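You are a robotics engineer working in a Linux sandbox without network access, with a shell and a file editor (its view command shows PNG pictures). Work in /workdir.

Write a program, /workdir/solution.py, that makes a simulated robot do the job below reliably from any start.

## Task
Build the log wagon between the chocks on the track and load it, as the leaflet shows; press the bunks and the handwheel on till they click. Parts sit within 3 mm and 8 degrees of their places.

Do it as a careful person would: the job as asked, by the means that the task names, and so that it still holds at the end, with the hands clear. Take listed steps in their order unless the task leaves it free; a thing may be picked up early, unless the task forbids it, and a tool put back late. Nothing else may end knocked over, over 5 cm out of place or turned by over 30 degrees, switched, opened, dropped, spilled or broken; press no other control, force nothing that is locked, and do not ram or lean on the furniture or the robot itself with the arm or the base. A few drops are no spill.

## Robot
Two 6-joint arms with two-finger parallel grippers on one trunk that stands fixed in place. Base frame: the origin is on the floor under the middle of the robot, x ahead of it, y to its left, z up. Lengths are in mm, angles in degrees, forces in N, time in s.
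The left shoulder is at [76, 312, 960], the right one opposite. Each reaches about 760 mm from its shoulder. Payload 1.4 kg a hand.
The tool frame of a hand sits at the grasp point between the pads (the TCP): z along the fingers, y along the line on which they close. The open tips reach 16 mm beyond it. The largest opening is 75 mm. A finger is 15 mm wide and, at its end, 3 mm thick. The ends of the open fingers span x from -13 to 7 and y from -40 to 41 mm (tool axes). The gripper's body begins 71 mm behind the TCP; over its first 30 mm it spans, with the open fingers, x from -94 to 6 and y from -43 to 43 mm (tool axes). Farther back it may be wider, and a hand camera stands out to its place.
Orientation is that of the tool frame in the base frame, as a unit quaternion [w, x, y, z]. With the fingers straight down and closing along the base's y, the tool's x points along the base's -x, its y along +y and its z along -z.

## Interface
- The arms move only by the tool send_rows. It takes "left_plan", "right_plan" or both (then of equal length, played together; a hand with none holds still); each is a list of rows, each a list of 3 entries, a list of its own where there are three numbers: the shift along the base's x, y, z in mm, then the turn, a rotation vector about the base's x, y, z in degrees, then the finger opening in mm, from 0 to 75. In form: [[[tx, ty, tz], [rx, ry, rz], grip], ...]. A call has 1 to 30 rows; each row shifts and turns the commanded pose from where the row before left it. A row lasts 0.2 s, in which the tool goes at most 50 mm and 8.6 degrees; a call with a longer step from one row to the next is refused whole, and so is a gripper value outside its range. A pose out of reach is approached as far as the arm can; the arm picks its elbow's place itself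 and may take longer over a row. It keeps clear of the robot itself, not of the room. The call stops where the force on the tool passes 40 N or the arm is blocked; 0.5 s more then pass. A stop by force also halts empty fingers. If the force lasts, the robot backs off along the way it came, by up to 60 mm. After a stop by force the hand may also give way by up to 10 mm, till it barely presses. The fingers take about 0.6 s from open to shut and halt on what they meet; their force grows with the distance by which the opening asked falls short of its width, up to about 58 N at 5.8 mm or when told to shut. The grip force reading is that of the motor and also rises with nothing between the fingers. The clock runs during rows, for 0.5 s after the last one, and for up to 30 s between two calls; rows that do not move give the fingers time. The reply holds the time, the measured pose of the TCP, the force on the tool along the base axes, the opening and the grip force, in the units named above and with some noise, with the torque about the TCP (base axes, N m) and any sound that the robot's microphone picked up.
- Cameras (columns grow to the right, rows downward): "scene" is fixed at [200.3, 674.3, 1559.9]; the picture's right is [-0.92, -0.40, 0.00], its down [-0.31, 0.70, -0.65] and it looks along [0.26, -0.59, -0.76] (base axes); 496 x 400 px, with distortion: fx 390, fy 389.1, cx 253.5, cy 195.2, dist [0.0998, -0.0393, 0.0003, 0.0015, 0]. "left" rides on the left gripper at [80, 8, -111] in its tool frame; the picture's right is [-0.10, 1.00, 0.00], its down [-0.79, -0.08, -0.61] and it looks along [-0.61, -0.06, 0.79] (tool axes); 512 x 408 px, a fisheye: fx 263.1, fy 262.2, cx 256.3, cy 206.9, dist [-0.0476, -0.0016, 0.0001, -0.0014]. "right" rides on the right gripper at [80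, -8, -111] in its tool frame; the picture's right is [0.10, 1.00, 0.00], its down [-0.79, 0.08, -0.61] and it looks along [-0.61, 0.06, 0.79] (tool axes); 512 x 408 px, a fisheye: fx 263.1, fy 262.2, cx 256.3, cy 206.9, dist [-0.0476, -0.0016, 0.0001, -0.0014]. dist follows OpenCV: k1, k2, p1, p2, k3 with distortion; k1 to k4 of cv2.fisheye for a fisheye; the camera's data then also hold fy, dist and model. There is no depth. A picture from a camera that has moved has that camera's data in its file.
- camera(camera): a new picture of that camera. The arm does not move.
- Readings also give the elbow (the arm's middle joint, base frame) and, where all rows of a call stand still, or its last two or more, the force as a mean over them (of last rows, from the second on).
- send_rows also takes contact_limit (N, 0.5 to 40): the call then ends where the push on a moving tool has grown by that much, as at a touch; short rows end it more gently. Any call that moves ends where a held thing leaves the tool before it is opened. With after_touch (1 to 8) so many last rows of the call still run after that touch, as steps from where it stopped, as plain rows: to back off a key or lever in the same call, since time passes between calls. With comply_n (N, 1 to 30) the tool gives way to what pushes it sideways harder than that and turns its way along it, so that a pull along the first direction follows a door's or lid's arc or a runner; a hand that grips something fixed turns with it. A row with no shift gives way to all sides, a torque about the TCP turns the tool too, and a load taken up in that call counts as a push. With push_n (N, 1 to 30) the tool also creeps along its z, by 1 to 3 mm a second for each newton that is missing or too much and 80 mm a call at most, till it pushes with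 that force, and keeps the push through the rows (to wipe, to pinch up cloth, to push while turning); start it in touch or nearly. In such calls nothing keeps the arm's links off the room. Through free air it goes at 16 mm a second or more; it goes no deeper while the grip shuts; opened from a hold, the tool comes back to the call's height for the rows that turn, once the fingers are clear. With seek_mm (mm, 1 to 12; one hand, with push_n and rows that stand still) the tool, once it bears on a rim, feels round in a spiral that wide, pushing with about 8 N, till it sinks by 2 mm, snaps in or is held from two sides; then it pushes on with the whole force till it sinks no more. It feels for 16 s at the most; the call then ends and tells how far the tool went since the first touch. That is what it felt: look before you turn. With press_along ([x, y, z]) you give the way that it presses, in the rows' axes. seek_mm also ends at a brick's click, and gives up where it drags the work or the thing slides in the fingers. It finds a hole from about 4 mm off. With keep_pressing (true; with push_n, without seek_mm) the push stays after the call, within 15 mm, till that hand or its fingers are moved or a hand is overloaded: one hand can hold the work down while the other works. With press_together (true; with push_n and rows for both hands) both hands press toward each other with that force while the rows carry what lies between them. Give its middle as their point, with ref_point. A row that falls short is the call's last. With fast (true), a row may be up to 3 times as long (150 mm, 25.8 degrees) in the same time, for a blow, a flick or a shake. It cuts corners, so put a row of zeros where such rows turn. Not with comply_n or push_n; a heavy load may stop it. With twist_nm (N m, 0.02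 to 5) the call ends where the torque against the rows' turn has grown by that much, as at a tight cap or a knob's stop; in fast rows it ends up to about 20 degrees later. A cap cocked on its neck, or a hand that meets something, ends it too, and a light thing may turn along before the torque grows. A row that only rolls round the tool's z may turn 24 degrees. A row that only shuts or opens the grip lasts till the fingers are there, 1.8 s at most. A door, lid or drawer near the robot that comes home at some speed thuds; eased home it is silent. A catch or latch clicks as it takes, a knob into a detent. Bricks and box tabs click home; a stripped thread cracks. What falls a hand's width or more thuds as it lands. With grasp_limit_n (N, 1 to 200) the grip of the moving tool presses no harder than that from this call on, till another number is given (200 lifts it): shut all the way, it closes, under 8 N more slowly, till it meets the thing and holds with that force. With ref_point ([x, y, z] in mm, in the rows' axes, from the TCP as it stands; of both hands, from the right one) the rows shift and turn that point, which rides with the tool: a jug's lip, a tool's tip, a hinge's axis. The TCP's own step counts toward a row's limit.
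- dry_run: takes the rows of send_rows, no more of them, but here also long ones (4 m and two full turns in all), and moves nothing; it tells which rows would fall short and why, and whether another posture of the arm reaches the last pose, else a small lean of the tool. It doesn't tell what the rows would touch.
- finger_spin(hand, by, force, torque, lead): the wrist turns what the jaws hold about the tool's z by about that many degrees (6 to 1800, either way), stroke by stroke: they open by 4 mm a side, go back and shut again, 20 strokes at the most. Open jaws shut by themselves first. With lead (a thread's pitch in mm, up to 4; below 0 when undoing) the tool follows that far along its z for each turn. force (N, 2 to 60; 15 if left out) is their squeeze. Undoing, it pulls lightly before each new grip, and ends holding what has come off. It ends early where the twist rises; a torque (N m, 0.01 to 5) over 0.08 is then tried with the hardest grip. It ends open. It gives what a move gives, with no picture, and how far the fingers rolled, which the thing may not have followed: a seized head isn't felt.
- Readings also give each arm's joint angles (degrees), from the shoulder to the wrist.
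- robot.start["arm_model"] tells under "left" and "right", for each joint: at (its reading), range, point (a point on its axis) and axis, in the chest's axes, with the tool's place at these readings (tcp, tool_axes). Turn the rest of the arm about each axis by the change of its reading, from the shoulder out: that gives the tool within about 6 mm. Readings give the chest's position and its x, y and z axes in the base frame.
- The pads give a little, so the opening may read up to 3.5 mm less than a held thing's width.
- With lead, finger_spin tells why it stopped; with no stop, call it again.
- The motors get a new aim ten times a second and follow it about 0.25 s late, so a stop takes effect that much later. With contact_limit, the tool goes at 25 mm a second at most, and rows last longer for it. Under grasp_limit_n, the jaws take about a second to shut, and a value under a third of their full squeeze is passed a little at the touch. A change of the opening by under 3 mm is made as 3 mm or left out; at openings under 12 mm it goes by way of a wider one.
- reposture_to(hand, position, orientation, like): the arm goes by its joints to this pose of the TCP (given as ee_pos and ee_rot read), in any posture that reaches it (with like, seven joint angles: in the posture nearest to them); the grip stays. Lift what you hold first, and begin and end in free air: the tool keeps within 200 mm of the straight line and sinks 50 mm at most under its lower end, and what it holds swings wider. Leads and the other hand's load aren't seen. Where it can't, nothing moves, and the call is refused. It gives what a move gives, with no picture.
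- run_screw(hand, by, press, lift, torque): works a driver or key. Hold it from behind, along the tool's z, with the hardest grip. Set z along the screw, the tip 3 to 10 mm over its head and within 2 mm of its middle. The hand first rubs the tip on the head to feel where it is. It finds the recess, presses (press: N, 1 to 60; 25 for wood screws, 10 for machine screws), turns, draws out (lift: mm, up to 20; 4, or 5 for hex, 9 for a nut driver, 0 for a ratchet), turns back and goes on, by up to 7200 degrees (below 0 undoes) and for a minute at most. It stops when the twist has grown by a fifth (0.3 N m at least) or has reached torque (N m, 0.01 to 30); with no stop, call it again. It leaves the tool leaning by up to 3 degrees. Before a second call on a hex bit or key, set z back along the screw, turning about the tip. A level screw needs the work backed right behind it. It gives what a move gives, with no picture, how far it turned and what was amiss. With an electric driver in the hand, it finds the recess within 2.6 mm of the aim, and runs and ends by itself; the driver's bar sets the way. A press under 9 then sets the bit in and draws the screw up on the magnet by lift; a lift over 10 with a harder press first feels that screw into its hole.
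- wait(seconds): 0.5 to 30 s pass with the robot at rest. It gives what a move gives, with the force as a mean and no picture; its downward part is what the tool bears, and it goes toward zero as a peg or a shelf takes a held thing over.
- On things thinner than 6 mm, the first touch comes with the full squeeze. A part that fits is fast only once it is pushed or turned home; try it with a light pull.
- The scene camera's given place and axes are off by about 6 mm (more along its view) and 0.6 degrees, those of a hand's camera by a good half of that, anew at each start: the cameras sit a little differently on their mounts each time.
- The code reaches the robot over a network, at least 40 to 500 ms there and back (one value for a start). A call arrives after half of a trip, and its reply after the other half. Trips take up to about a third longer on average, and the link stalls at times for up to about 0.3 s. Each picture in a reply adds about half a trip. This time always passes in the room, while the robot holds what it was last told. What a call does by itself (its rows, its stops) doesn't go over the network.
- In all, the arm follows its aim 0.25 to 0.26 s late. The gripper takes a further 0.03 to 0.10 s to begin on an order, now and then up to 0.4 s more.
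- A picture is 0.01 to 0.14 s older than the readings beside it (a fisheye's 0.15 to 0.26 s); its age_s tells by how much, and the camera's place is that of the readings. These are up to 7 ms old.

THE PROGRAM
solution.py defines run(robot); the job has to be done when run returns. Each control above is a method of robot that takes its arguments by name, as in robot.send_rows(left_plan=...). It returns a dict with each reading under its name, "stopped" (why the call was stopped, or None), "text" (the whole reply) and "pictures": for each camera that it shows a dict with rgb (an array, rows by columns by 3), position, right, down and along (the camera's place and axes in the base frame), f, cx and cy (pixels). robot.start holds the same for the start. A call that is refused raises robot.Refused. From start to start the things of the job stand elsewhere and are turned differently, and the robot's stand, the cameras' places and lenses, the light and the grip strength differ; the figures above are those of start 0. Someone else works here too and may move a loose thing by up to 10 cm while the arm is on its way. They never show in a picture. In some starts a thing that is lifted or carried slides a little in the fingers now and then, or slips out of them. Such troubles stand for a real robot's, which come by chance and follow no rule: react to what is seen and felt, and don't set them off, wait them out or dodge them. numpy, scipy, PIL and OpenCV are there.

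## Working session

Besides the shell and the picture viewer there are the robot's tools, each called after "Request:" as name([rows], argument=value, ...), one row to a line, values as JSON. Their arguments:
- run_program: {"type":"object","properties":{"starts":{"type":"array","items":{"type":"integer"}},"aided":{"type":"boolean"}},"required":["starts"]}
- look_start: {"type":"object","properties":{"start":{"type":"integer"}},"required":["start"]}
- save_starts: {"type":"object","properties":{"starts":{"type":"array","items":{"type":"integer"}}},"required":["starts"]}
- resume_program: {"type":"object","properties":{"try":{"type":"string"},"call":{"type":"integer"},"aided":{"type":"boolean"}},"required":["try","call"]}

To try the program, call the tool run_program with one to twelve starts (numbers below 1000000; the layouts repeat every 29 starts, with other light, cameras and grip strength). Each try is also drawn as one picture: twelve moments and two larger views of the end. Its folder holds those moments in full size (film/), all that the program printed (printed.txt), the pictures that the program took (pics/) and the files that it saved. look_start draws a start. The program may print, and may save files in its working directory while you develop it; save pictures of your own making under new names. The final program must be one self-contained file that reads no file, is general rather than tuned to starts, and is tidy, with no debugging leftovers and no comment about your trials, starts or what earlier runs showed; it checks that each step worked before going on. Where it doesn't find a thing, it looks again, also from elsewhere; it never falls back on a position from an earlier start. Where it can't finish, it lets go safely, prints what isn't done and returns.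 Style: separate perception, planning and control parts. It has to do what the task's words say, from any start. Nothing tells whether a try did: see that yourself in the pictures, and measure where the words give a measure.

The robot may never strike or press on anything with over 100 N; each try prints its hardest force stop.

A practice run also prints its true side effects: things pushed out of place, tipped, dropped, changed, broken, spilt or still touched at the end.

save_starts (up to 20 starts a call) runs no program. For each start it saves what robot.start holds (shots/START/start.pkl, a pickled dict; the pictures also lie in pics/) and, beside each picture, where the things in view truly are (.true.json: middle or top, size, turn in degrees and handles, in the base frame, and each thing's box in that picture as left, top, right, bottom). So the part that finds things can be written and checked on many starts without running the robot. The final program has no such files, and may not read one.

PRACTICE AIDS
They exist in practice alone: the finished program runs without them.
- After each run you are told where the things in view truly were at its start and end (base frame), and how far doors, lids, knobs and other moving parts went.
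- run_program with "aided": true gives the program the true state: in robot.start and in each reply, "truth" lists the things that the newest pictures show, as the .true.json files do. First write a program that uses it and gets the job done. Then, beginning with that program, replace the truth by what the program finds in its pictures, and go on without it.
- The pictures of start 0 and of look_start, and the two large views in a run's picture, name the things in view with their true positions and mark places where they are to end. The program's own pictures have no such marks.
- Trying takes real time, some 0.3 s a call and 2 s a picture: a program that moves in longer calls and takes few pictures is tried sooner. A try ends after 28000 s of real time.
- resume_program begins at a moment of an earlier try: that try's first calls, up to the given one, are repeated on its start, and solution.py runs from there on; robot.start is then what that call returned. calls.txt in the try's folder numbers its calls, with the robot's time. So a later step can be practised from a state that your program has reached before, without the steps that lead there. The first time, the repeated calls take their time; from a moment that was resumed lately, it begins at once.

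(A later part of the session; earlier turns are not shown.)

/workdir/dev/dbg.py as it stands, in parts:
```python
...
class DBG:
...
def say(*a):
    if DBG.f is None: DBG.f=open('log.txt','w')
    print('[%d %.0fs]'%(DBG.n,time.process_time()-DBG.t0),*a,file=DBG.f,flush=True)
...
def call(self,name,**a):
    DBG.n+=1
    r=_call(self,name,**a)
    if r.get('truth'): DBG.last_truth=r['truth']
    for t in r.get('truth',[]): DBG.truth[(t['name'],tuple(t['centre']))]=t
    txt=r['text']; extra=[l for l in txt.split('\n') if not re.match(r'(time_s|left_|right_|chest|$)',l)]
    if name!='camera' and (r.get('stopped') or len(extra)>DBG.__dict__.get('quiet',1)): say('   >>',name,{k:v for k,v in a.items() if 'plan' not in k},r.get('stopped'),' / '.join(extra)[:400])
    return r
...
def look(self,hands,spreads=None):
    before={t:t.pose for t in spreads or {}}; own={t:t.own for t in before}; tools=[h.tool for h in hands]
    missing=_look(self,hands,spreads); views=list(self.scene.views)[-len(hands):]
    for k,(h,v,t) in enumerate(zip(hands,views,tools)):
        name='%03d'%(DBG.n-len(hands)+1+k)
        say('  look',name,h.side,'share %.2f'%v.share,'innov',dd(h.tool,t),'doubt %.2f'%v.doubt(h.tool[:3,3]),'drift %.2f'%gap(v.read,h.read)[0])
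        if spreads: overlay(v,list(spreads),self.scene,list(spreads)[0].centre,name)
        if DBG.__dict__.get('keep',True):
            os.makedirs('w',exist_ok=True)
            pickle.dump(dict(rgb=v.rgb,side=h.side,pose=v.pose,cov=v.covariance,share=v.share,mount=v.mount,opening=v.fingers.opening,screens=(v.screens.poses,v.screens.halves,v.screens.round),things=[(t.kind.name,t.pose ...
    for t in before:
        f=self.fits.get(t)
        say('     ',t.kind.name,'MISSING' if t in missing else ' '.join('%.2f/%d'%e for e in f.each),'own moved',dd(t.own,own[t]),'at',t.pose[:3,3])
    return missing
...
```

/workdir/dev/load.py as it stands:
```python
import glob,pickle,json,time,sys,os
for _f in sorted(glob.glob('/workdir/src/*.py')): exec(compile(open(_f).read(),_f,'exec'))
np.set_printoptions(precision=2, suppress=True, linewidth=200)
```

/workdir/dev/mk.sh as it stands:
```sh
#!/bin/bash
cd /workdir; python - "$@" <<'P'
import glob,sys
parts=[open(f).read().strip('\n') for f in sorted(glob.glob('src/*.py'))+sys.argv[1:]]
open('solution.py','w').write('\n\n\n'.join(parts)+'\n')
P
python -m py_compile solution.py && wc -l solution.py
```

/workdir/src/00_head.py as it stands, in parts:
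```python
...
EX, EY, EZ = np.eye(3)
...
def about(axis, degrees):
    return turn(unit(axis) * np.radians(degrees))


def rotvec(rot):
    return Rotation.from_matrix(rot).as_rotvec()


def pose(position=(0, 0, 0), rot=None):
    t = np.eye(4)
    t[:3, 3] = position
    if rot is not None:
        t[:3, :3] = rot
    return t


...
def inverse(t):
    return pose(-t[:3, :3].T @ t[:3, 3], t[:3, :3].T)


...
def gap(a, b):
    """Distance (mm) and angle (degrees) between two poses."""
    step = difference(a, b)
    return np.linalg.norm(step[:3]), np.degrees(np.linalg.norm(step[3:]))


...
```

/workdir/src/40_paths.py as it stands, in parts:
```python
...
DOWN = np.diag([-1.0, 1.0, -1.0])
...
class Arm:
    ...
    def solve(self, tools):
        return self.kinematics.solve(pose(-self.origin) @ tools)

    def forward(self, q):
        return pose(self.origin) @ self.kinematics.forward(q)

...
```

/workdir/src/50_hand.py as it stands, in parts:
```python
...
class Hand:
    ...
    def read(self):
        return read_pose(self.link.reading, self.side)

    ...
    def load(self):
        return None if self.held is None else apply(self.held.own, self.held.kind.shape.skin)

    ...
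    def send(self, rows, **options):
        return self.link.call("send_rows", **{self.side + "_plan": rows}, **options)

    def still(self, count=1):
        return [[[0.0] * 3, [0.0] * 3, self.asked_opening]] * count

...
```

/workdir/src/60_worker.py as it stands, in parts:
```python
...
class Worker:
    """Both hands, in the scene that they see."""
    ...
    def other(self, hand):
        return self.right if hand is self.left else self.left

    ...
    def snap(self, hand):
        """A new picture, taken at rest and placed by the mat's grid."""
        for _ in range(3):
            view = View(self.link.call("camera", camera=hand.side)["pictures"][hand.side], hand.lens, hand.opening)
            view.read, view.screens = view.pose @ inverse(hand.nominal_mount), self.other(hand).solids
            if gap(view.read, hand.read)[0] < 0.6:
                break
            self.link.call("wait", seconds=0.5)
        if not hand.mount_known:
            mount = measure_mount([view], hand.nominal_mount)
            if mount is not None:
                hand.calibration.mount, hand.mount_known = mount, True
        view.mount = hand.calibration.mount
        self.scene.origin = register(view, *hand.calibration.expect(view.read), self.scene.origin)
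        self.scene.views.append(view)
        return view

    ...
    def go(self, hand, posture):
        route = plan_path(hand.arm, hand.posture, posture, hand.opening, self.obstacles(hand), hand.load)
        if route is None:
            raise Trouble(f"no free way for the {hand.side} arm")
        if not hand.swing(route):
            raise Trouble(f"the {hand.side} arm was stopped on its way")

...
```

View /workdir/v/a.png

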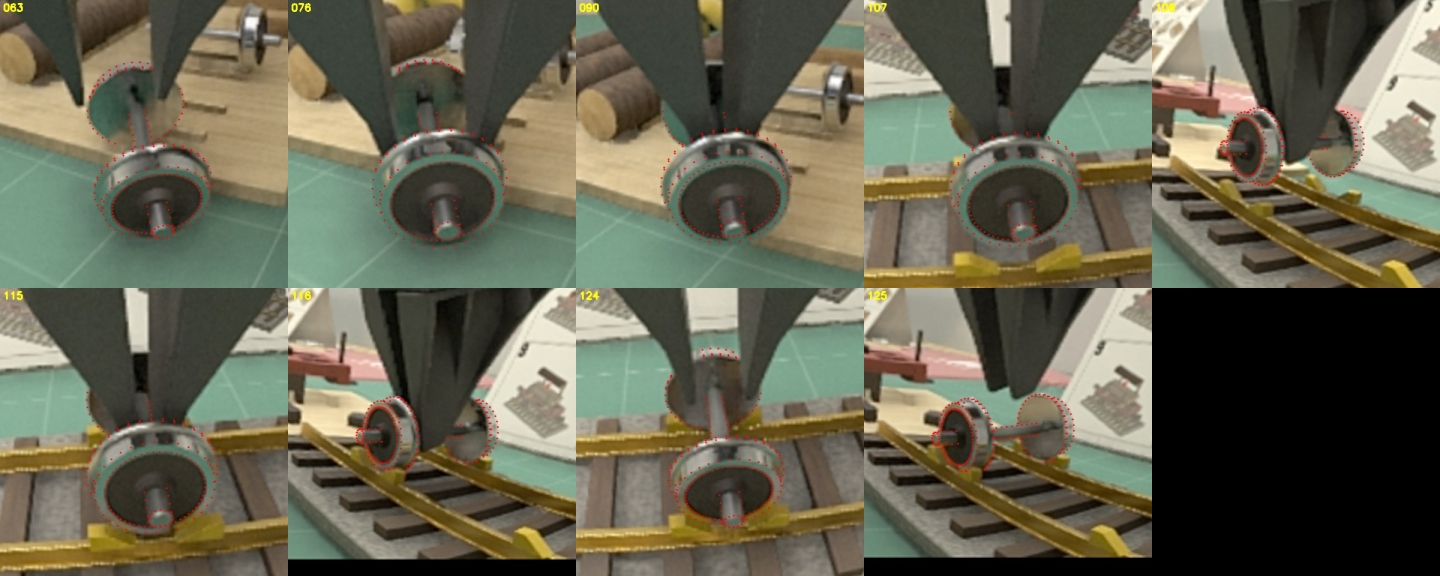

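```bash
cd /workdir; python - <<'E'
s=open('src/60_worker.py').read()
s=s.replace('''            view.read, view.screens = view.pose @ inverse(hand.nominal_mount), self.other(hand).solids
            if gap(view.read, hand.read)[0] < 0.6:
                break
            self.link.call("wait", seconds=0.5)
''','''            if gap(view.pose, hand.read @ hand.nominal_mount)[0] < 2:
                break
            self.link.call("wait", seconds=0.5)
        view.read, view.screens = hand.read, self.other(hand).solids
''')
open('src/60_worker.py','w').write(s)
s=open('dev/dbg.py').read()
s=s.replace(",'drift %.2f'%gap(v.read,h.read)[0])",")")
open('dev/dbg.py','w').write(s)
E
cat > dev/ex8.py <<'E'
def run(robot):
    DBG.robot=robot; w=Worker(robot); h=w.left; K=h.kinematics; rec=[]
    w.go(h,h.arm.solve(pose((430,150,900),about(EY,-20)@DOWN)))
    def step(dq,tag,n=1,still=1):
        aims=[h.aim+np.array(dq)*(k+1)/n for k in range(n)]
        rows=h.rows(aims) if np.any(dq) else h.still(1)
        r=h.send(rows+h.still(still)); h.aim=aims[-1]
        rec.append((tag,h.aim.copy(),h.joints,h.read,K.forward(h.aim),h.force))
    d=np.array([1,1,-1,2,2,2.])
    for s in(1,-1):
        step(s*d*1.0,'take up',3)
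        for k in range(4): step(0*d,'still')
        for size in(0.02,0.08,0.3):
            for k in range(10): step(s*d*size,'%g'%size)
        for k in range(6): step(s*d*1.0,'1x5',5)
    for j in range(3):
        for s in(1,-1):
            e=np.eye(6)[j]*s; step(e*1.0,'j%d up'%j,3)
            for k in range(6): step(e*0.06,'j%d'%j)
    pickle.dump(rec,open('rec.pkl','wb'))
E
dev/mk.sh dev/dbg.py dev/ex8.py
```

```text
1883 solution.py
```

Request:
run_program(starts=[4])

```text
start 4: the program ran to its end; ended at 156 s after 125 calls; force stops 0; side effects: none; picture: runs/013_start4/film.png
truly, at the start (base frame, mm): wheelset middle [292.0, -56.0, 764.0], turned 33.0 degrees; wheelset middle [310.0, -160.0, 768.0], turned -88.0 degrees; wagon frame middle [401.0, 402.0, 785.0], turned -5.0 degrees; knuckle coupler middle [426.0, 312.0, 756.0], turned -95.0 degrees; knuckle coupler middle [490.0, 286.0, 756.0], turned -42.0 degrees; stake middle [272.0, 325.0, 783.0], turned -95.0 degrees; stake middle [309.0, 321.0, 783.0], turned -95.0 degrees; stake middle [346.0, 318.0, 783.0], turned -95.0 degrees; stake middle [383.0, 315.0, 783.0], turned -95.0 degrees; log middle [506.0, -169.0, 765.0], turned -88.0 degrees; log middle [450.0, -170.0, 765.0], turned -88.0 degrees; log middle [394.0, -172.0, 765.0], turned -88.0 degrees; log bunk middle [272.0, -230.0, 757.0], turned 98.0 degrees; log bunk middle [313.0, -292.0, 755.0], turned 78.0 degrees; brake handwheel middle [627.0, 332.0, 748.0], turned -155.0 degrees; chocked track middle [435.0, 100.0, 758.0], turned -90.0 degrees
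truly, at the end (base frame, mm): wheelset middle [292.0, -56.0, 764.0], turned 33.0 degrees; wheelset middle [310.0, -160.0, 768.0], turned -88.0 degrees; wagon frame middle [401.0, 402.0, 785.0], turned -5.0 degrees; knuckle coupler middle [426.0, 312.0, 756.0], turned -95.0 degrees; knuckle coupler middle [490.0, 286.0, 756.0], turned -42.0 degrees; stake middle [272.0, 325.0, 783.0], turned -95.0 degrees; stake middle [309.0, 321.0, 783.0], turned -95.0 degrees; stake middle [346.0, 318.0, 783.0], turned -95.0 degrees; stake middle [383.0, 315.0, 783.0], turned -95.0 degrees; log middle [506.0, -169.0, 765.0], turned -88.0 degrees; log middle [450.0, -170.0, 765.0], turned -88.0 degrees; log middle [394.0, -172.0, 765.0], turned -88.0 degrees; log bunk middle [272.0, -230.0, 757.0], turned 98.0 degrees; log bunk middle [313.0, -292.0, 755.0], turned 78.0 degrees; brake handwheel middle [627.0, 332.0, 748.0], turned -155.0 degrees; chocked track middle [435.0, 100.0, 758.0], turned -90.0 degrees
```

```bash
cd /workdir; cat > /tmp/s.py <<'E'
exec(open('/workdir/dev/load.py').read())
R=pickle.load(open('runs/013_start4/rec.pkl','rb'))
for i,(tag,aim,q,rd,cmd,f) in enumerate(R):
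    if i<42 or 82<=i<110: print('%-8s'%tag,'aim-q',' '.join('%5.2f'%x for x in aim-q),'| dq',' '.join('%5.2f'%x for x in q-R[i-1][2]),'| cmd-p',' '.join('%5.1f'%x for x in (cmd-rd)[:3,3]),'| dp',' '.join('%5.1f'%x for x in (rd-R[i-1][3])[:3,3]),'| dc',' '.join('%5.1f'%x for x in (cmd-R[i-1][4])[:3,3]))
E
python /tmp/s.py
```

```text
take up  aim-q  0.05  0.12  0.14  0.28  0.57  0.57 | dq  0.69  0.58 -1.12  1.74  1.32  1.03 | cmd-p  -1.4   1.6  -1.6 | dp  -2.2  -0.9   0.6 | dc  -4.2  -1.0  -2.8
still    aim-q  0.02  0.09  0.21  0.19  0.43  0.45 | dq  0.03  0.03 -0.07  0.10  0.13  0.13 | cmd-p  -1.4   1.5  -1.7 | dp   0.0   0.1   0.1 | dc   0.0   0.0   0.0
still    aim-q  0.03  0.07  0.23  0.18  0.44  0.45 | dq -0.01  0.02 -0.03  0.01 -0.00 -0.01 | cmd-p  -1.5   1.5  -1.7 | dp   0.1   0.0   0.0 | dc   0.0   0.0   0.0
still    aim-q  0.02  0.06  0.25  0.17  0.43  0.44 | dq  0.01  0.01 -0.01  0.01  0.00  0.01 | cmd-p  -1.5   1.6  -1.7 | dp   0.0  -0.1   0.0 | dc   0.0   0.0   0.0
still    aim-q  0.02  0.04  0.28  0.17  0.43  0.44 | dq -0.01  0.02 -0.03  0.01 -0.00 -0.01 | cmd-p  -1.6   1.6  -1.7 | dp   0.1   0.0   0.0 | dc   0.0   0.0   0.0
0.02     aim-q  0.01  0.04  0.24  0.14  0.51  0.43 | dq  0.04  0.03  0.01  0.07 -0.03  0.05 | cmd-p  -1.1   1.8  -1.4 | dp  -0.5  -0.2  -0.3 | dc  -0.1  -0.0  -0.1
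0.02     aim-q  0.02  0.07  0.18  0.20  0.54  0.47 | dq  0.01 -0.01  0.04 -0.03  0.00  0.01 | cmd-p  -1.1   1.7  -1.4 | dp  -0.1   0.0  -0.1 | dc  -0.1  -0.0  -0.1
0.02     aim-q  0.06  0.15 -0.15  0.24  0.58  0.51 | dq -0.02 -0.06  0.31  0.01  0.01  0.00 | cmd-p   0.2   0.9  -0.3 | dp  -1.4   0.8  -1.1 | dc  -0.1  -0.0  -0.1
0.02     aim-q  0.05  0.15 -0.16  0.29  0.61  0.52 | dq  0.03  0.02 -0.01 -0.01  0.01  0.03 | cmd-p   0.1   1.1  -0.3 | dp   0.0  -0.2  -0.1 | dc  -0.1  -0.0  -0.1
0.02     aim-q  0.16  0.15 -0.18  0.36  0.67  0.64 | dq -0.09  0.02  0.00 -0.03 -0.03 -0.08 | cmd-p  -0.3   0.6  -0.2 | dp   0.3   0.5  -0.1 | dc  -0.1  -0.0  -0.1
0.02     aim-q  0.13  0.17 -0.17  0.37  0.70  0.64 | dq  0.05  0.00 -0.03  0.03  0.01  0.04 | cmd-p  -0.3   0.9  -0.4 | dp  -0.1  -0.3   0.1 | dc  -0.1  -0.0  -0.1
0.02     aim-q  0.15  0.19 -0.19  0.41  0.74  0.68 | dq  0.00  0.00  0.00  0.00  0.00  0.00 | cmd-p  -0.3   0.8  -0.5 | dp   0.0   0.0   0.0 | dc  -0.1  -0.0  -0.1
0.02     aim-q  0.17  0.21 -0.21  0.45  0.78  0.72 | dq  0.00  0.00  0.00  0.00  0.00  0.00 | cmd-p  -0.4   0.8  -0.5 | dp   0.0   0.0   0.0 | dc  -0.1  -0.0  -0.1
0.02     aim-q  0.21  0.14 -0.20  0.36  0.71  0.43 | dq -0.02  0.09 -0.04  0.12  0.11  0.33 | cmd-p  -0.3   0.5  -0.1 | dp  -0.2   0.3  -0.5 | dc  -0.1  -0.0  -0.1
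0.02     aim-q  0.17  0.15 -0.03  0.31  0.67  0.31 | dq  0.05  0.01 -0.19  0.09  0.08  0.15 | cmd-p  -0.9   1.0  -0.9 | dp   0.5  -0.5   0.8 | dc  -0.1  -0.0  -0.1
0.08     aim-q  0.17  0.15  0.02  0.12  0.71  0.50 | dq  0.08  0.08 -0.13  0.35  0.12 -0.03 | cmd-p  -0.3   0.7  -1.0 | dp  -0.9   0.2  -0.1 | dc  -0.3  -0.1  -0.2
0.08     aim-q  0.17  0.22 -0.05  0.26  0.84  0.59 | dq  0.08  0.01 -0.01  0.02  0.02  0.08 | cmd-p  -0.5   1.1  -1.2 | dp  -0.2  -0.5   0.0 | dc  -0.3  -0.1  -0.2
0.08     aim-q  0.30  0.31 -0.14  0.43  1.02  0.79 | dq -0.05 -0.01  0.01 -0.01 -0.01 -0.04 | cmd-p  -0.9   0.8  -1.4 | dp   0.1   0.3   0.0 | dc  -0.3  -0.1  -0.2
0.08     aim-q  0.05 -0.06  0.45 -0.12  0.72  0.30 | dq  0.33  0.45 -0.67  0.72  0.46  0.65 | cmd-p  -0.9   2.1  -1.5 | dp  -0.3  -1.4  -0.1 | dc  -0.3  -0.1  -0.2
0.08     aim-q  0.06  0.10  0.20  0.06  0.75  0.40 | dq  0.07 -0.09  0.17 -0.02  0.12  0.06 | cmd-p  -0.6   1.9  -1.5 | dp  -0.7   0.1  -0.2 | dc  -0.3  -0.1  -0.2
0.08     aim-q  0.15  0.19  0.11  0.22  0.92  0.57 | dq -0.01 -0.01  0.01 -0.01 -0.00 -0.01 | cmd-p  -0.9   1.8  -1.7 | dp   0.0   0.1   0.0 | dc  -0.3  -0.1  -0.2
0.08     aim-q  0.03  0.18  0.12  0.16  0.61  0.58 | dq  0.20  0.09 -0.09  0.22  0.47  0.15 | cmd-p  -0.7   1.6  -1.7 | dp  -0.5   0.1  -0.2 | dc  -0.3  -0.1  -0.2
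0.08     aim-q  0.08  0.21  0.01  0.34  0.61  0.50 | dq  0.03  0.05  0.03 -0.01  0.16  0.25 | cmd-p  -1.1   1.4  -1.5 | dp   0.0   0.1  -0.4 | dc  -0.3  -0.1  -0.2
0.08     aim-q -0.04  0.19 -0.20  0.40  0.43  0.24 | dq  0.20  0.11  0.13  0.09  0.34  0.41 | cmd-p  -0.2   1.6  -0.4 | dp  -1.2  -0.2  -1.3 | dc  -0.3  -0.1  -0.2
0.08     aim-q  0.08  0.27 -0.28  0.57  0.60  0.43 | dq -0.03 -0.00  0.00 -0.01 -0.01 -0.03 | cmd-p  -0.6   1.3  -0.6 | dp   0.1   0.2   0.0 | dc  -0.3  -0.1  -0.2
0.3      aim-q  0.05  0.22 -0.35  0.69  0.80  0.35 | dq  0.33  0.35 -0.23  0.49  0.41  0.68 | cmd-p  -0.3   2.1   0.1 | dp  -1.5  -1.0  -1.4 | dc  -1.2  -0.2  -0.7
0.3      aim-q -0.09  0.21 -0.44  0.76  0.21  0.25 | dq  0.45  0.31 -0.21  0.53  1.18  0.70 | cmd-p  -0.5   1.4   0.4 | dp  -1.1   0.4  -1.0 | dc  -1.2  -0.2  -0.7
0.3      aim-q  0.00  0.20 -0.30  0.62  0.46  0.28 | dq  0.20  0.31 -0.44  0.73  0.35  0.58 | cmd-p  -0.6   1.5  -0.0 | dp  -1.1  -0.3  -0.2 | dc  -1.2  -0.2  -0.6
0.3      aim-q  0.12 -0.16  0.17  0.42  0.78  0.40 | dq  0.19  0.66 -0.77  0.81  0.28  0.47 | cmd-p  -1.6   2.1   0.4 | dp  -0.2  -0.8  -1.0 | dc  -1.2  -0.2  -0.6
0.3      aim-q  0.11  0.02 -0.09  0.58  0.73  0.59 | dq  0.31  0.12 -0.04  0.44  0.64  0.41 | cmd-p  -1.2   1.7   0.3 | dp  -1.6   0.2  -0.5 | dc  -1.2  -0.2  -0.6
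0.3      aim-q -0.01  0.10 -0.12  0.50  0.52  0.32 | dq  0.42  0.22 -0.27  0.68  0.81  0.88 | cmd-p  -0.8   1.9  -0.1 | dp  -1.6  -0.4  -0.2 | dc  -1.2  -0.2  -0.6
0.3      aim-q -0.01  0.01  0.07  0.53  0.60  0.50 | dq  0.30  0.39 -0.48  0.57  0.53  0.42 | cmd-p  -1.5   2.5  -0.3 | dp  -0.4  -0.7  -0.3 | dc  -1.2  -0.2  -0.5
0.3      aim-q  0.14  0.13 -0.15  0.53  0.78  0.42 | dq  0.15  0.18 -0.08  0.60  0.42  0.67 | cmd-p  -0.8   1.6  -0.0 | dp  -1.9   0.7  -0.8 | dc  -1.2  -0.2  -0.5
0.3      aim-q  0.13  0.29 -0.44  0.77  0.59  0.48 | dq  0.31  0.15 -0.01  0.36  0.79  0.54 | cmd-p  -0.7   0.9   0.2 | dp  -1.3   0.5  -0.7 | dc  -1.2  -0.2  -0.5
0.3      aim-q  0.29  0.32 -0.36  0.66  0.94  0.88 | dq  0.14  0.26 -0.38  0.71  0.24  0.20 | cmd-p  -0.6   0.6  -0.2 | dp  -1.2   0.2   0.0 | dc  -1.1  -0.2  -0.4
1x5      aim-q  0.01 -0.00  0.08  0.34  0.80  0.48 | dq  1.28  1.33 -1.44  2.32  2.15  2.40 | cmd-p  -0.5   2.5   0.1 | dp  -3.8  -2.4  -1.6 | dc  -3.7  -0.5  -1.3
1x5      aim-q  0.00  0.39 -0.31  0.65  0.74  0.59 | dq  1.01  0.61 -0.61  1.68  2.05  1.89 | cmd-p  -0.3   2.2  -0.7 | dp  -3.8  -0.1  -0.2 | dc  -3.6  -0.4  -1.0
1x5      aim-q -0.01 -0.23  0.38  0.13  0.72  0.23 | dq  1.01  1.62 -1.68  2.53  2.02  2.36 | cmd-p  -0.8   2.8   0.5 | dp  -2.9  -0.9  -1.9 | dc  -3.4  -0.3  -0.7
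1x5      aim-q -0.21  0.02  0.09  0.50  0.80  0.47 | dq  1.20  0.75 -0.71  1.62  1.93  1.76 | cmd-p  -0.4   4.2   0.3 | dp  -3.7  -1.7  -0.2 | dc  -3.2  -0.3  -0.4
1x5      aim-q -0.09  0.08  0.01  0.43  0.61  0.60 | dq  0.89  0.94 -0.92  2.08  2.19  1.87 | cmd-p  -0.3   2.6   0.1 | dp  -3.1   1.3   0.1 | dc  -3.0  -0.3  -0.1
1x5      aim-q -0.16  0.25 -0.28  0.68  0.74  0.42 | dq  1.07  0.83 -0.71  1.74  1.86  2.18 | cmd-p   0.4   3.3   0.5 | dp  -3.5  -1.0  -0.3 | dc  -2.8  -0.3   0.2
take up  aim-q -0.18 -0.72  0.66 -0.90 -0.44 -0.70 | dq -0.98 -0.03  0.06 -0.41 -0.82 -0.88 | cmd-p   0.7  -0.1   1.2 | dp   2.5   3.7  -0.8 | dc   2.8   0.3  -0.2
j0 up    aim-q -0.21 -0.55  0.35 -0.77 -0.32 -0.79 | dq  0.99 -0.08  0.04  0.07  0.06  0.05 | cmd-p   2.0   0.4   2.4 | dp  -3.0  -6.1   0.3 | dc  -2.7  -6.5   0.0
j0       aim-q -0.15 -0.55  0.35 -0.77 -0.32 -0.79 | dq  0.00  0.00  0.00  0.00  0.00  0.00 | cmd-p   1.9  -0.0   2.4 | dp   0.0   0.0   0.0 | dc  -0.2  -0.4   0.0
j0       aim-q -0.18 -0.62  0.38 -0.74 -0.32 -0.76 | dq  0.08  0.07 -0.03 -0.04  0.01 -0.03 | cmd-p   1.7   0.2   2.7 | dp   0.0  -0.6  -0.3 | dc  -0.2  -0.4   0.0
j0       aim-q -0.25 -0.45  0.18 -0.60 -0.39 -0.75 | dq  0.13 -0.17  0.20 -0.13  0.07 -0.01 | cmd-p   2.1   0.3   2.5 | dp  -0.6  -0.5   0.2 | dc  -0.2  -0.4   0.0
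j0       aim-q -0.18 -0.36  0.04 -0.41 -0.33 -0.74 | dq -0.00 -0.10  0.14 -0.19 -0.06 -0.01 | cmd-p   1.9   0.1   2.4 | dp   0.1  -0.2   0.1 | dc  -0.2  -0.4   0.0
j0       aim-q -0.36 -0.50  0.29 -0.65 -0.34 -0.88 | dq  0.24  0.14 -0.25  0.23  0.02  0.13 | cmd-p   2.2   1.4   2.3 | dp  -0.5  -1.7   0.1 | dc  -0.2  -0.4   0.0
j0       aim-q -0.23 -0.53  0.63 -0.67 -0.29 -0.67 | dq -0.08  0.03 -0.35  0.02 -0.05 -0.21 | cmd-p   0.3   1.2   0.8 | dp   1.7  -0.2   1.5 | dc  -0.2  -0.4   0.0
j0 up    aim-q -0.12 -0.38  0.09 -0.35 -0.13 -0.52 | dq -1.11 -0.15  0.55 -0.32 -0.16 -0.15 | cmd-p   1.5   0.2   2.3 | dp   1.6   7.5  -1.5 | dc   2.7   6.5   0.0
j0       aim-q -0.18 -0.40  0.14 -0.39 -0.14 -0.53 | dq  0.01  0.02 -0.06  0.03  0.00  0.01 | cmd-p   1.5   0.7   2.2 | dp   0.1  -0.1   0.1 | dc   0.2   0.4   0.0
j0       aim-q -0.13 -0.39  0.13 -0.38 -0.12 -0.53 | dq -0.12 -0.00  0.01 -0.01 -0.02  0.00 | cmd-p   1.4   0.4   2.2 | dp   0.3   0.7   0.0 | dc   0.2   0.4   0.0
j0       aim-q -0.15 -0.40  0.12 -0.35 -0.11 -0.50 | dq -0.03  0.01  0.01 -0.03 -0.01 -0.03 | cmd-p   1.5   0.6   2.3 | dp   0.1   0.2  -0.1 | dc   0.2   0.4   0.0
j0       aim-q -0.13 -0.36  0.10 -0.37 -0.08 -0.42 | dq -0.09 -0.04  0.02  0.02 -0.03 -0.08 | cmd-p   1.5   0.4   2.1 | dp   0.1   0.6   0.2 | dc   0.2   0.4   0.0
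j0       aim-q -0.23 -0.26 -0.05 -0.36 -0.20 -0.44 | dq  0.04 -0.10  0.15 -0.01  0.12  0.02 | cmd-p   2.3   0.5   2.2 | dp  -0.6   0.3  -0.1 | dc   0.2   0.4   0.0
j0       aim-q -0.22 -0.29 -0.04 -0.34 -0.17 -0.37 | dq -0.07  0.03 -0.01 -0.02 -0.02 -0.07 | cmd-p   2.1   0.5   2.3 | dp   0.3   0.4  -0.1 | dc   0.2   0.4   0.0
j1 up    aim-q -0.12 -0.11  0.41 -0.16 -0.05 -0.31 | dq -0.10  0.82 -0.45 -0.18 -0.12 -0.07 | cmd-p  -1.1   1.4  -1.2 | dp   2.2  -0.5  -3.2 | dc  -1.0   0.4  -6.7
j1       aim-q -0.09 -0.03  0.38 -0.14 -0.05 -0.28 | dq -0.03 -0.02  0.03 -0.01 -0.01 -0.03 | cmd-p  -1.1   1.2  -1.6 | dp   0.0   0.2   0.0 | dc  -0.1   0.0  -0.4
j1       aim-q -0.11 -0.01  0.38 -0.22 -0.01 -0.31 | dq  0.02  0.04  0.00  0.07 -0.04  0.03 | cmd-p  -0.8   1.4  -1.7 | dp  -0.4  -0.1  -0.3 | dc  -0.1   0.0  -0.4
j1       aim-q -0.14  0.01  0.42 -0.26 -0.12 -0.33 | dq  0.03  0.04 -0.03  0.04  0.11  0.02 | cmd-p  -0.8   1.3  -2.0 | dp   0.0   0.1  -0.1 | dc  -0.1   0.0  -0.4
j1       aim-q -0.12  0.11  0.28 -0.16 -0.14 -0.43 | dq -0.02 -0.03  0.14 -0.10  0.01  0.10 | cmd-p  -0.7   1.1  -2.0 | dp  -0.2   0.2  -0.4 | dc  -0.1   0.0  -0.4
j1       aim-q -0.21  0.05  0.25 -0.27 -0.16 -0.41 | dq  0.09  0.12  0.03  0.11  0.03 -0.01 | cmd-p   0.1   1.3  -1.4 | dp  -0.9  -0.2  -1.0 | dc  -0.1   0.0  -0.4
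j1       aim-q -0.20  0.12  0.18 -0.22 -0.16 -0.41 | dq -0.01 -0.02  0.07 -0.06 -0.00 -0.01 | cmd-p   0.2   1.3  -1.6 | dp  -0.1   0.1  -0.2 | dc  -0.1   0.0  -0.4
j1 up    aim-q -0.33 -0.45  0.04 -0.15 -0.21 -0.39 | dq  0.13 -0.43  0.14 -0.07  0.05 -0.02 | cmd-p   1.5   1.5   2.9 | dp  -0.3  -0.7   2.2 | dc   1.0  -0.4   6.7
j1       aim-q -0.34 -0.49  0.01 -0.14 -0.21 -0.39 | dq  0.01 -0.02  0.03 -0.01  0.00  0.01 | cmd-p   1.6   1.5   3.3 | dp  -0.1   0.0   0.0 | dc   0.1  -0.0   0.4
j1       aim-q -0.33 -0.37 -0.09 -0.08 -0.15 -0.38 | dq -0.01 -0.18  0.09 -0.06 -0.06 -0.01 | cmd-p   1.8   1.6   2.9 | dp  -0.1  -0.1   0.8 | dc   0.1  -0.0   0.4
j1       aim-q -0.34 -0.45 -0.03 -0.11 -0.15 -0.39 | dq  0.01  0.02 -0.06  0.03  0.00  0.01 | cmd-p   1.8   1.7   3.2 | dp   0.1  -0.1   0.1 | dc   0.1  -0.0   0.4
j1       aim-q -0.39 -0.58  0.31 -0.22 -0.11 -0.44 | dq  0.05  0.07 -0.34  0.10 -0.04  0.05 | cmd-p   0.8   2.6   2.5 | dp   1.0  -1.0   1.1 | dc   0.1  -0.0   0.4
j1       aim-q -0.25 -0.53  0.24 -0.25 -0.09 -0.42 | dq -0.14 -0.11  0.06  0.04 -0.03 -0.02 | cmd-p   0.9   1.6   2.5 | dp   0.0   1.0   0.4 | dc   0.1  -0.0   0.4
j1       aim-q -0.20 -0.57  0.22 -0.21  0.03 -0.39 | dq -0.05 -0.03  0.02 -0.04 -0.12 -0.04 | cmd-p   0.8   1.6   2.8 | dp   0.1   0.0   0.1 | dc   0.1  -0.0   0.4
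```

```bash
cd /workdir; cat > dev/ex8.py <<'E'
def run(robot):
    DBG.robot=robot; DBG.quiet=9; w=Worker(robot); h=w.left; K=h.kinematics; rec=[]
    w.go(h,h.arm.solve(pose((430,150,900),about(EY,-20)@DOWN)))
    def mv(d,n,tag,**o):
        r=h.send([[(np.array(d)/n).tolist(),[0,0,0],75]]*n+h.still(0 if o else 1),**o); rec.append((tag,h.read,h.joints,h.force,r['time_s'])); return r
    for k in range(25): mv((0,0,10),1,'up1'); mv((0,0,-10),1,'down1')
    for k in range(15): mv((0,0,10),8,'up8'); mv((0,0,-10),8,'down8')
    for k in range(12):
        mv((0,0,20),1,'up'); mv((0,0,-8),1,'pre'); r=mv((0,0,0),1,'creep',push_n=3,press_along=[0,0,-1])
        if k==0: say(r['text'])
    pickle.dump(rec,open('rec.pkl','wb'))
E
dev/mk.sh dev/dbg.py dev/ex8.py
```

```text
1874 solution.py
```

Request:
run_program(starts=[4])

```text
start 4: the program ran to its end; ended at 174 s after 117 calls; force stops 0; side effects: none; picture: runs/014_start4/film.png
truly, at the start (base frame, mm): wheelset middle [292.0, -56.0, 764.0], turned 33.0 degrees; wheelset middle [310.0, -160.0, 768.0], turned -88.0 degrees; wagon frame middle [401.0, 402.0, 785.0], turned -5.0 degrees; knuckle coupler middle [426.0, 312.0, 756.0], turned -95.0 degrees; knuckle coupler middle [490.0, 286.0, 756.0], turned -42.0 degrees; stake middle [272.0, 325.0, 783.0], turned -95.0 degrees; stake middle [309.0, 321.0, 783.0], turned -95.0 degrees; stake middle [346.0, 318.0, 783.0], turned -95.0 degrees; stake middle [383.0, 315.0, 783.0], turned -95.0 degrees; log middle [506.0, -169.0, 765.0], turned -88.0 degrees; log middle [450.0, -170.0, 765.0], turned -88.0 degrees; log middle [394.0, -172.0, 765.0], turned -88.0 degrees; log bunk middle [272.0, -230.0, 757.0], turned 98.0 degrees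; log bunk middle [313.0, -292.0, 755.0], turned 78.0 degrees; brake handwheel middle [627.0, 332.0, 748.0], turned -155.0 degrees; chocked track middle [435.0, 100.0, 758.0], turned -90.0 degrees
truly, at the end (base frame, mm): wheelset middle [292.0, -56.0, 764.0], turned 33.0 degrees; wheelset middle [310.0, -160.0, 768.0], turned -88.0 degrees; wagon frame middle [401.0, 402.0, 785.0], turned -5.0 degrees; knuckle coupler middle [426.0, 312.0, 756.0], turned -95.0 degrees; knuckle coupler middle [490.0, 286.0, 756.0], turned -42.0 degrees; stake middle [272.0, 325.0, 783.0], turned -95.0 degrees; stake middle [309.0, 321.0, 783.0], turned -95.0 degrees; stake middle [346.0, 318.0, 783.0], turned -95.0 degrees; stake middle [383.0, 315.0, 783.0], turned -95.0 degrees; log middle [506.0, -169.0, 765.0], turned -88.0 degrees; log middle [450.0, -170.0, 765.0], turned -88.0 degrees; log middle [394.0, -172.0, 765.0], turned -88.0 degrees; log bunk middle [272.0, -230.0, 757.0], turned 98.0 degrees; log bunk middle [313.0, -292.0, 755.0], turned 78.0 degrees; brake handwheel middle [627.0, 332.0, 748.0], turned -155.0 degrees; chocked track middle [435.0, 100.0, 758.0], turned -90.0 degrees
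```

```bash
cd /workdir; cat runs/014_start4/log.txt | cut -c1-400 | head -30; cat > /tmp/s.py <<'E'
exec(open('/workdir/dev/load.py').read())
R=pickle.load(open('runs/014_start4/rec.pkl','rb'))
for tag in('up1','down1','up8','down8'):
    P=np.array([np.r_[r[1][:3,3],np.degrees(rotvec(r[1][:3,:3]@R[0][1][:3,:3].T))] for r in R if r[0]==tag]); print(tag,P.mean(0),'sd',P.std(0),'sd diff',np.diff(P,axis=0).std(0)); print('  x',P[:,0].round(1),'\n  y',P[:,1].round(1),'\n  z',P[:,2].round(1))
for a,b in zip(R,R[1:]):
    if b[0]=='creep': print((b[1]-a[1])[:3,3],b[3],round(b[4]-a[4],1))
E
python /tmp/s.py
```

```text
[84 0s] time_s: 138.2
left_ee_pos: [433.9, 147.8, 914.1]
left_ee_rot: [0.18, -0.002, 0.984, -0.001]
left_wrist_force: [1.0, -0.3, 1.1]
left_torque: [0.02, 0.06, 0.01]
left_opening: 75.0
left_finger_force: 0.1
left_joint angles: [23.1, 21.2, 0.0, 94.2, 45.3, 98.0, 21.9]
left_elbow: [165.9, 255.0, 1205.9]
right_ee_pos: [268.9, -60.3, 985.8]
right_ee_rot: [0.006, -0.004, 1.0, 0.0]
right_wrist_force: [-0.1, 0.0, 0.4]
right_torque: [0.01, 0.01, -0.04]
right_opening: 75.0
right_finger_force: 0.1
right_joint angles: [43.7, 16.5, 0.0, 84.2, 78.9, 90.5, 43.2]
right_elbow: [129.2, -233.9, 1213.0]
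left joints allow a turn about the tool's z of: [140.0, -90.0]
chest position: [0.1, 0.2, 960.2]
chest axes: [[1.0, 0.0, 0.0], [0.0, 1.0, 0.0], [0.0, 0.0, 1.0]]
up1 [436.13 146.84 910.62   0.04  -0.03   0.08] sd [0.86 0.59 0.88 0.05 0.09 0.09] sd diff [0.88 0.6  0.83 0.06 0.13 0.08]
  x [436.8 436.9 436.7 436.  437.2 436.1 436.6 436.1 434.9 435.9 435.8 436.1 434.9 434.1 436.2 437.1 436.3 436.1 436.8 436.6 436.8 437.4 436.5 434.9 434.4] 
  y [147.8 147.6 146.7 146.  146.8 147.5 146.7 146.5 147.  146.2 146.2 146.4 146.4 146.4 145.9 146.2 147.3 147.9 147.1 147.3 146.6 146.8 146.4 147.4 147.9] 
  z [910.5 910.9 910.8 910.6 911.4 911.  912.4 911.3 911.7 911.8 912.  911.  908.8 909.6 910.1 910.3 909.5 908.9 910.3 910.  910.  910.6 910.2 911.3 910.6]
down1 [433.28 148.14 903.86   0.18   0.47   0.12] sd [0.95 0.68 0.99 0.06 0.12 0.1 ] sd diff [1.2  0.86 1.41 0.08 0.17 0.09]
  x [434.2 432.7 433.5 432.3 434.6 433.8 432.6 432.6 433.7 432.7 432.2 432.8 432.6 432.5 434.1 434.8 432.6 433.9 433.4 435.2 434.2 434.6 432.5 431.6 432.4] 
  y [148.7 148.9 147.5 147.8 148.5 147.9 149.  149.1 147.2 147.3 148.7 148.1 147.7 147.  147.4 147.8 148.7 148.3 147.7 147.4 148.4 147.3 149.  149.  149. ] 
  z [904.5 903.5 904.1 902.5 905.4 905.3 903.4 903.8 906.4 905.  904.4 903.2 903.1 903.5 903.2 903.7 902.3 903.6 903.4 904.6 903.2 904.6 902.  904.2 903.7]
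up8 [436.73 147.19 910.19   0.04  -0.11   0.26] sd [0.51 0.4  0.79 0.07 0.11 0.06] sd diff [0.69 0.44 0.84 0.09 0.13 0.06]
  x [437.2 436.5 435.9 435.8 436.7 437.  436.5 436.2 437.7 436.4 437.  437.  436.7 437.  437.4] 
  y [146.5 146.9 147.5 147.5 147.1 146.7 146.9 147.8 147.7 147.4 147.  146.9 146.8 147.7 147.5] 
  z [912.4 909.9 908.8 909.8 910.2 909.6 909.9 910.2 910.9 910.8 910.7 910.2 910.2 909.5 909.7]
down8 [433.83 148.21 903.12   0.24   0.35   0.26] sd [0.44 0.52 0.57 0.06 0.06 0.1 ] sd diff [0.69 0.6  0.88 0.08 0.1  0.11]
  x [433.5 433.9 432.5 434.  433.8 433.9 434.1 433.5 434.4 434.  433.4 434.1 434.1 434.2 434. ] 
  y [147.1 147.3 148.4 148.4 148.  148.7 148.4 149.3 148.  148.3 148.2 148.6 148.5 147.9 148.1] 
  z [903.  902.8 901.6 903.5 902.6 903.  903.8 902.8 904.  903.7 903.  903.7 903.  903.2 903.1]
[-0.5 -0.3 -1. ] [ 1.  -0.3  1.1] 0.9
[-0.1  0.  -1.9] [1.3 0.2 1.8] 0.9
[ 0.   0.3 -1.6] [2.1 0.  0.9] 1.0
[ 0.2  0.1 -0.9] [ 1.4 -0.7  1.2] 1.0
[ 0.7  0.1 -1.1] [ 1.8 -1.6  0.7] 1.0
[ 0.   0.  -0.8] [ 2.5 -1.5  0.9] 1.0
[ 0.2  0.2 -1.1] [ 4.6 -2.   0.1] 0.9
[-0.1  0.1 -1.4] [ 1.2 -0.6  2.3] 0.9
[ 0.1 -0.1 -2.3] [ 3.3 -1.2  1.2] 1.0
[-0.3  0.2 -1.5] [ 1.4 -0.8  1.6] 1.0
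[-0.2  0.3 -1. ] [ 4.6 -2.4  1.6] 1.0
[-0.1  0.5 -0.9] [ 4.9 -2.8  2.4] 0.9
```

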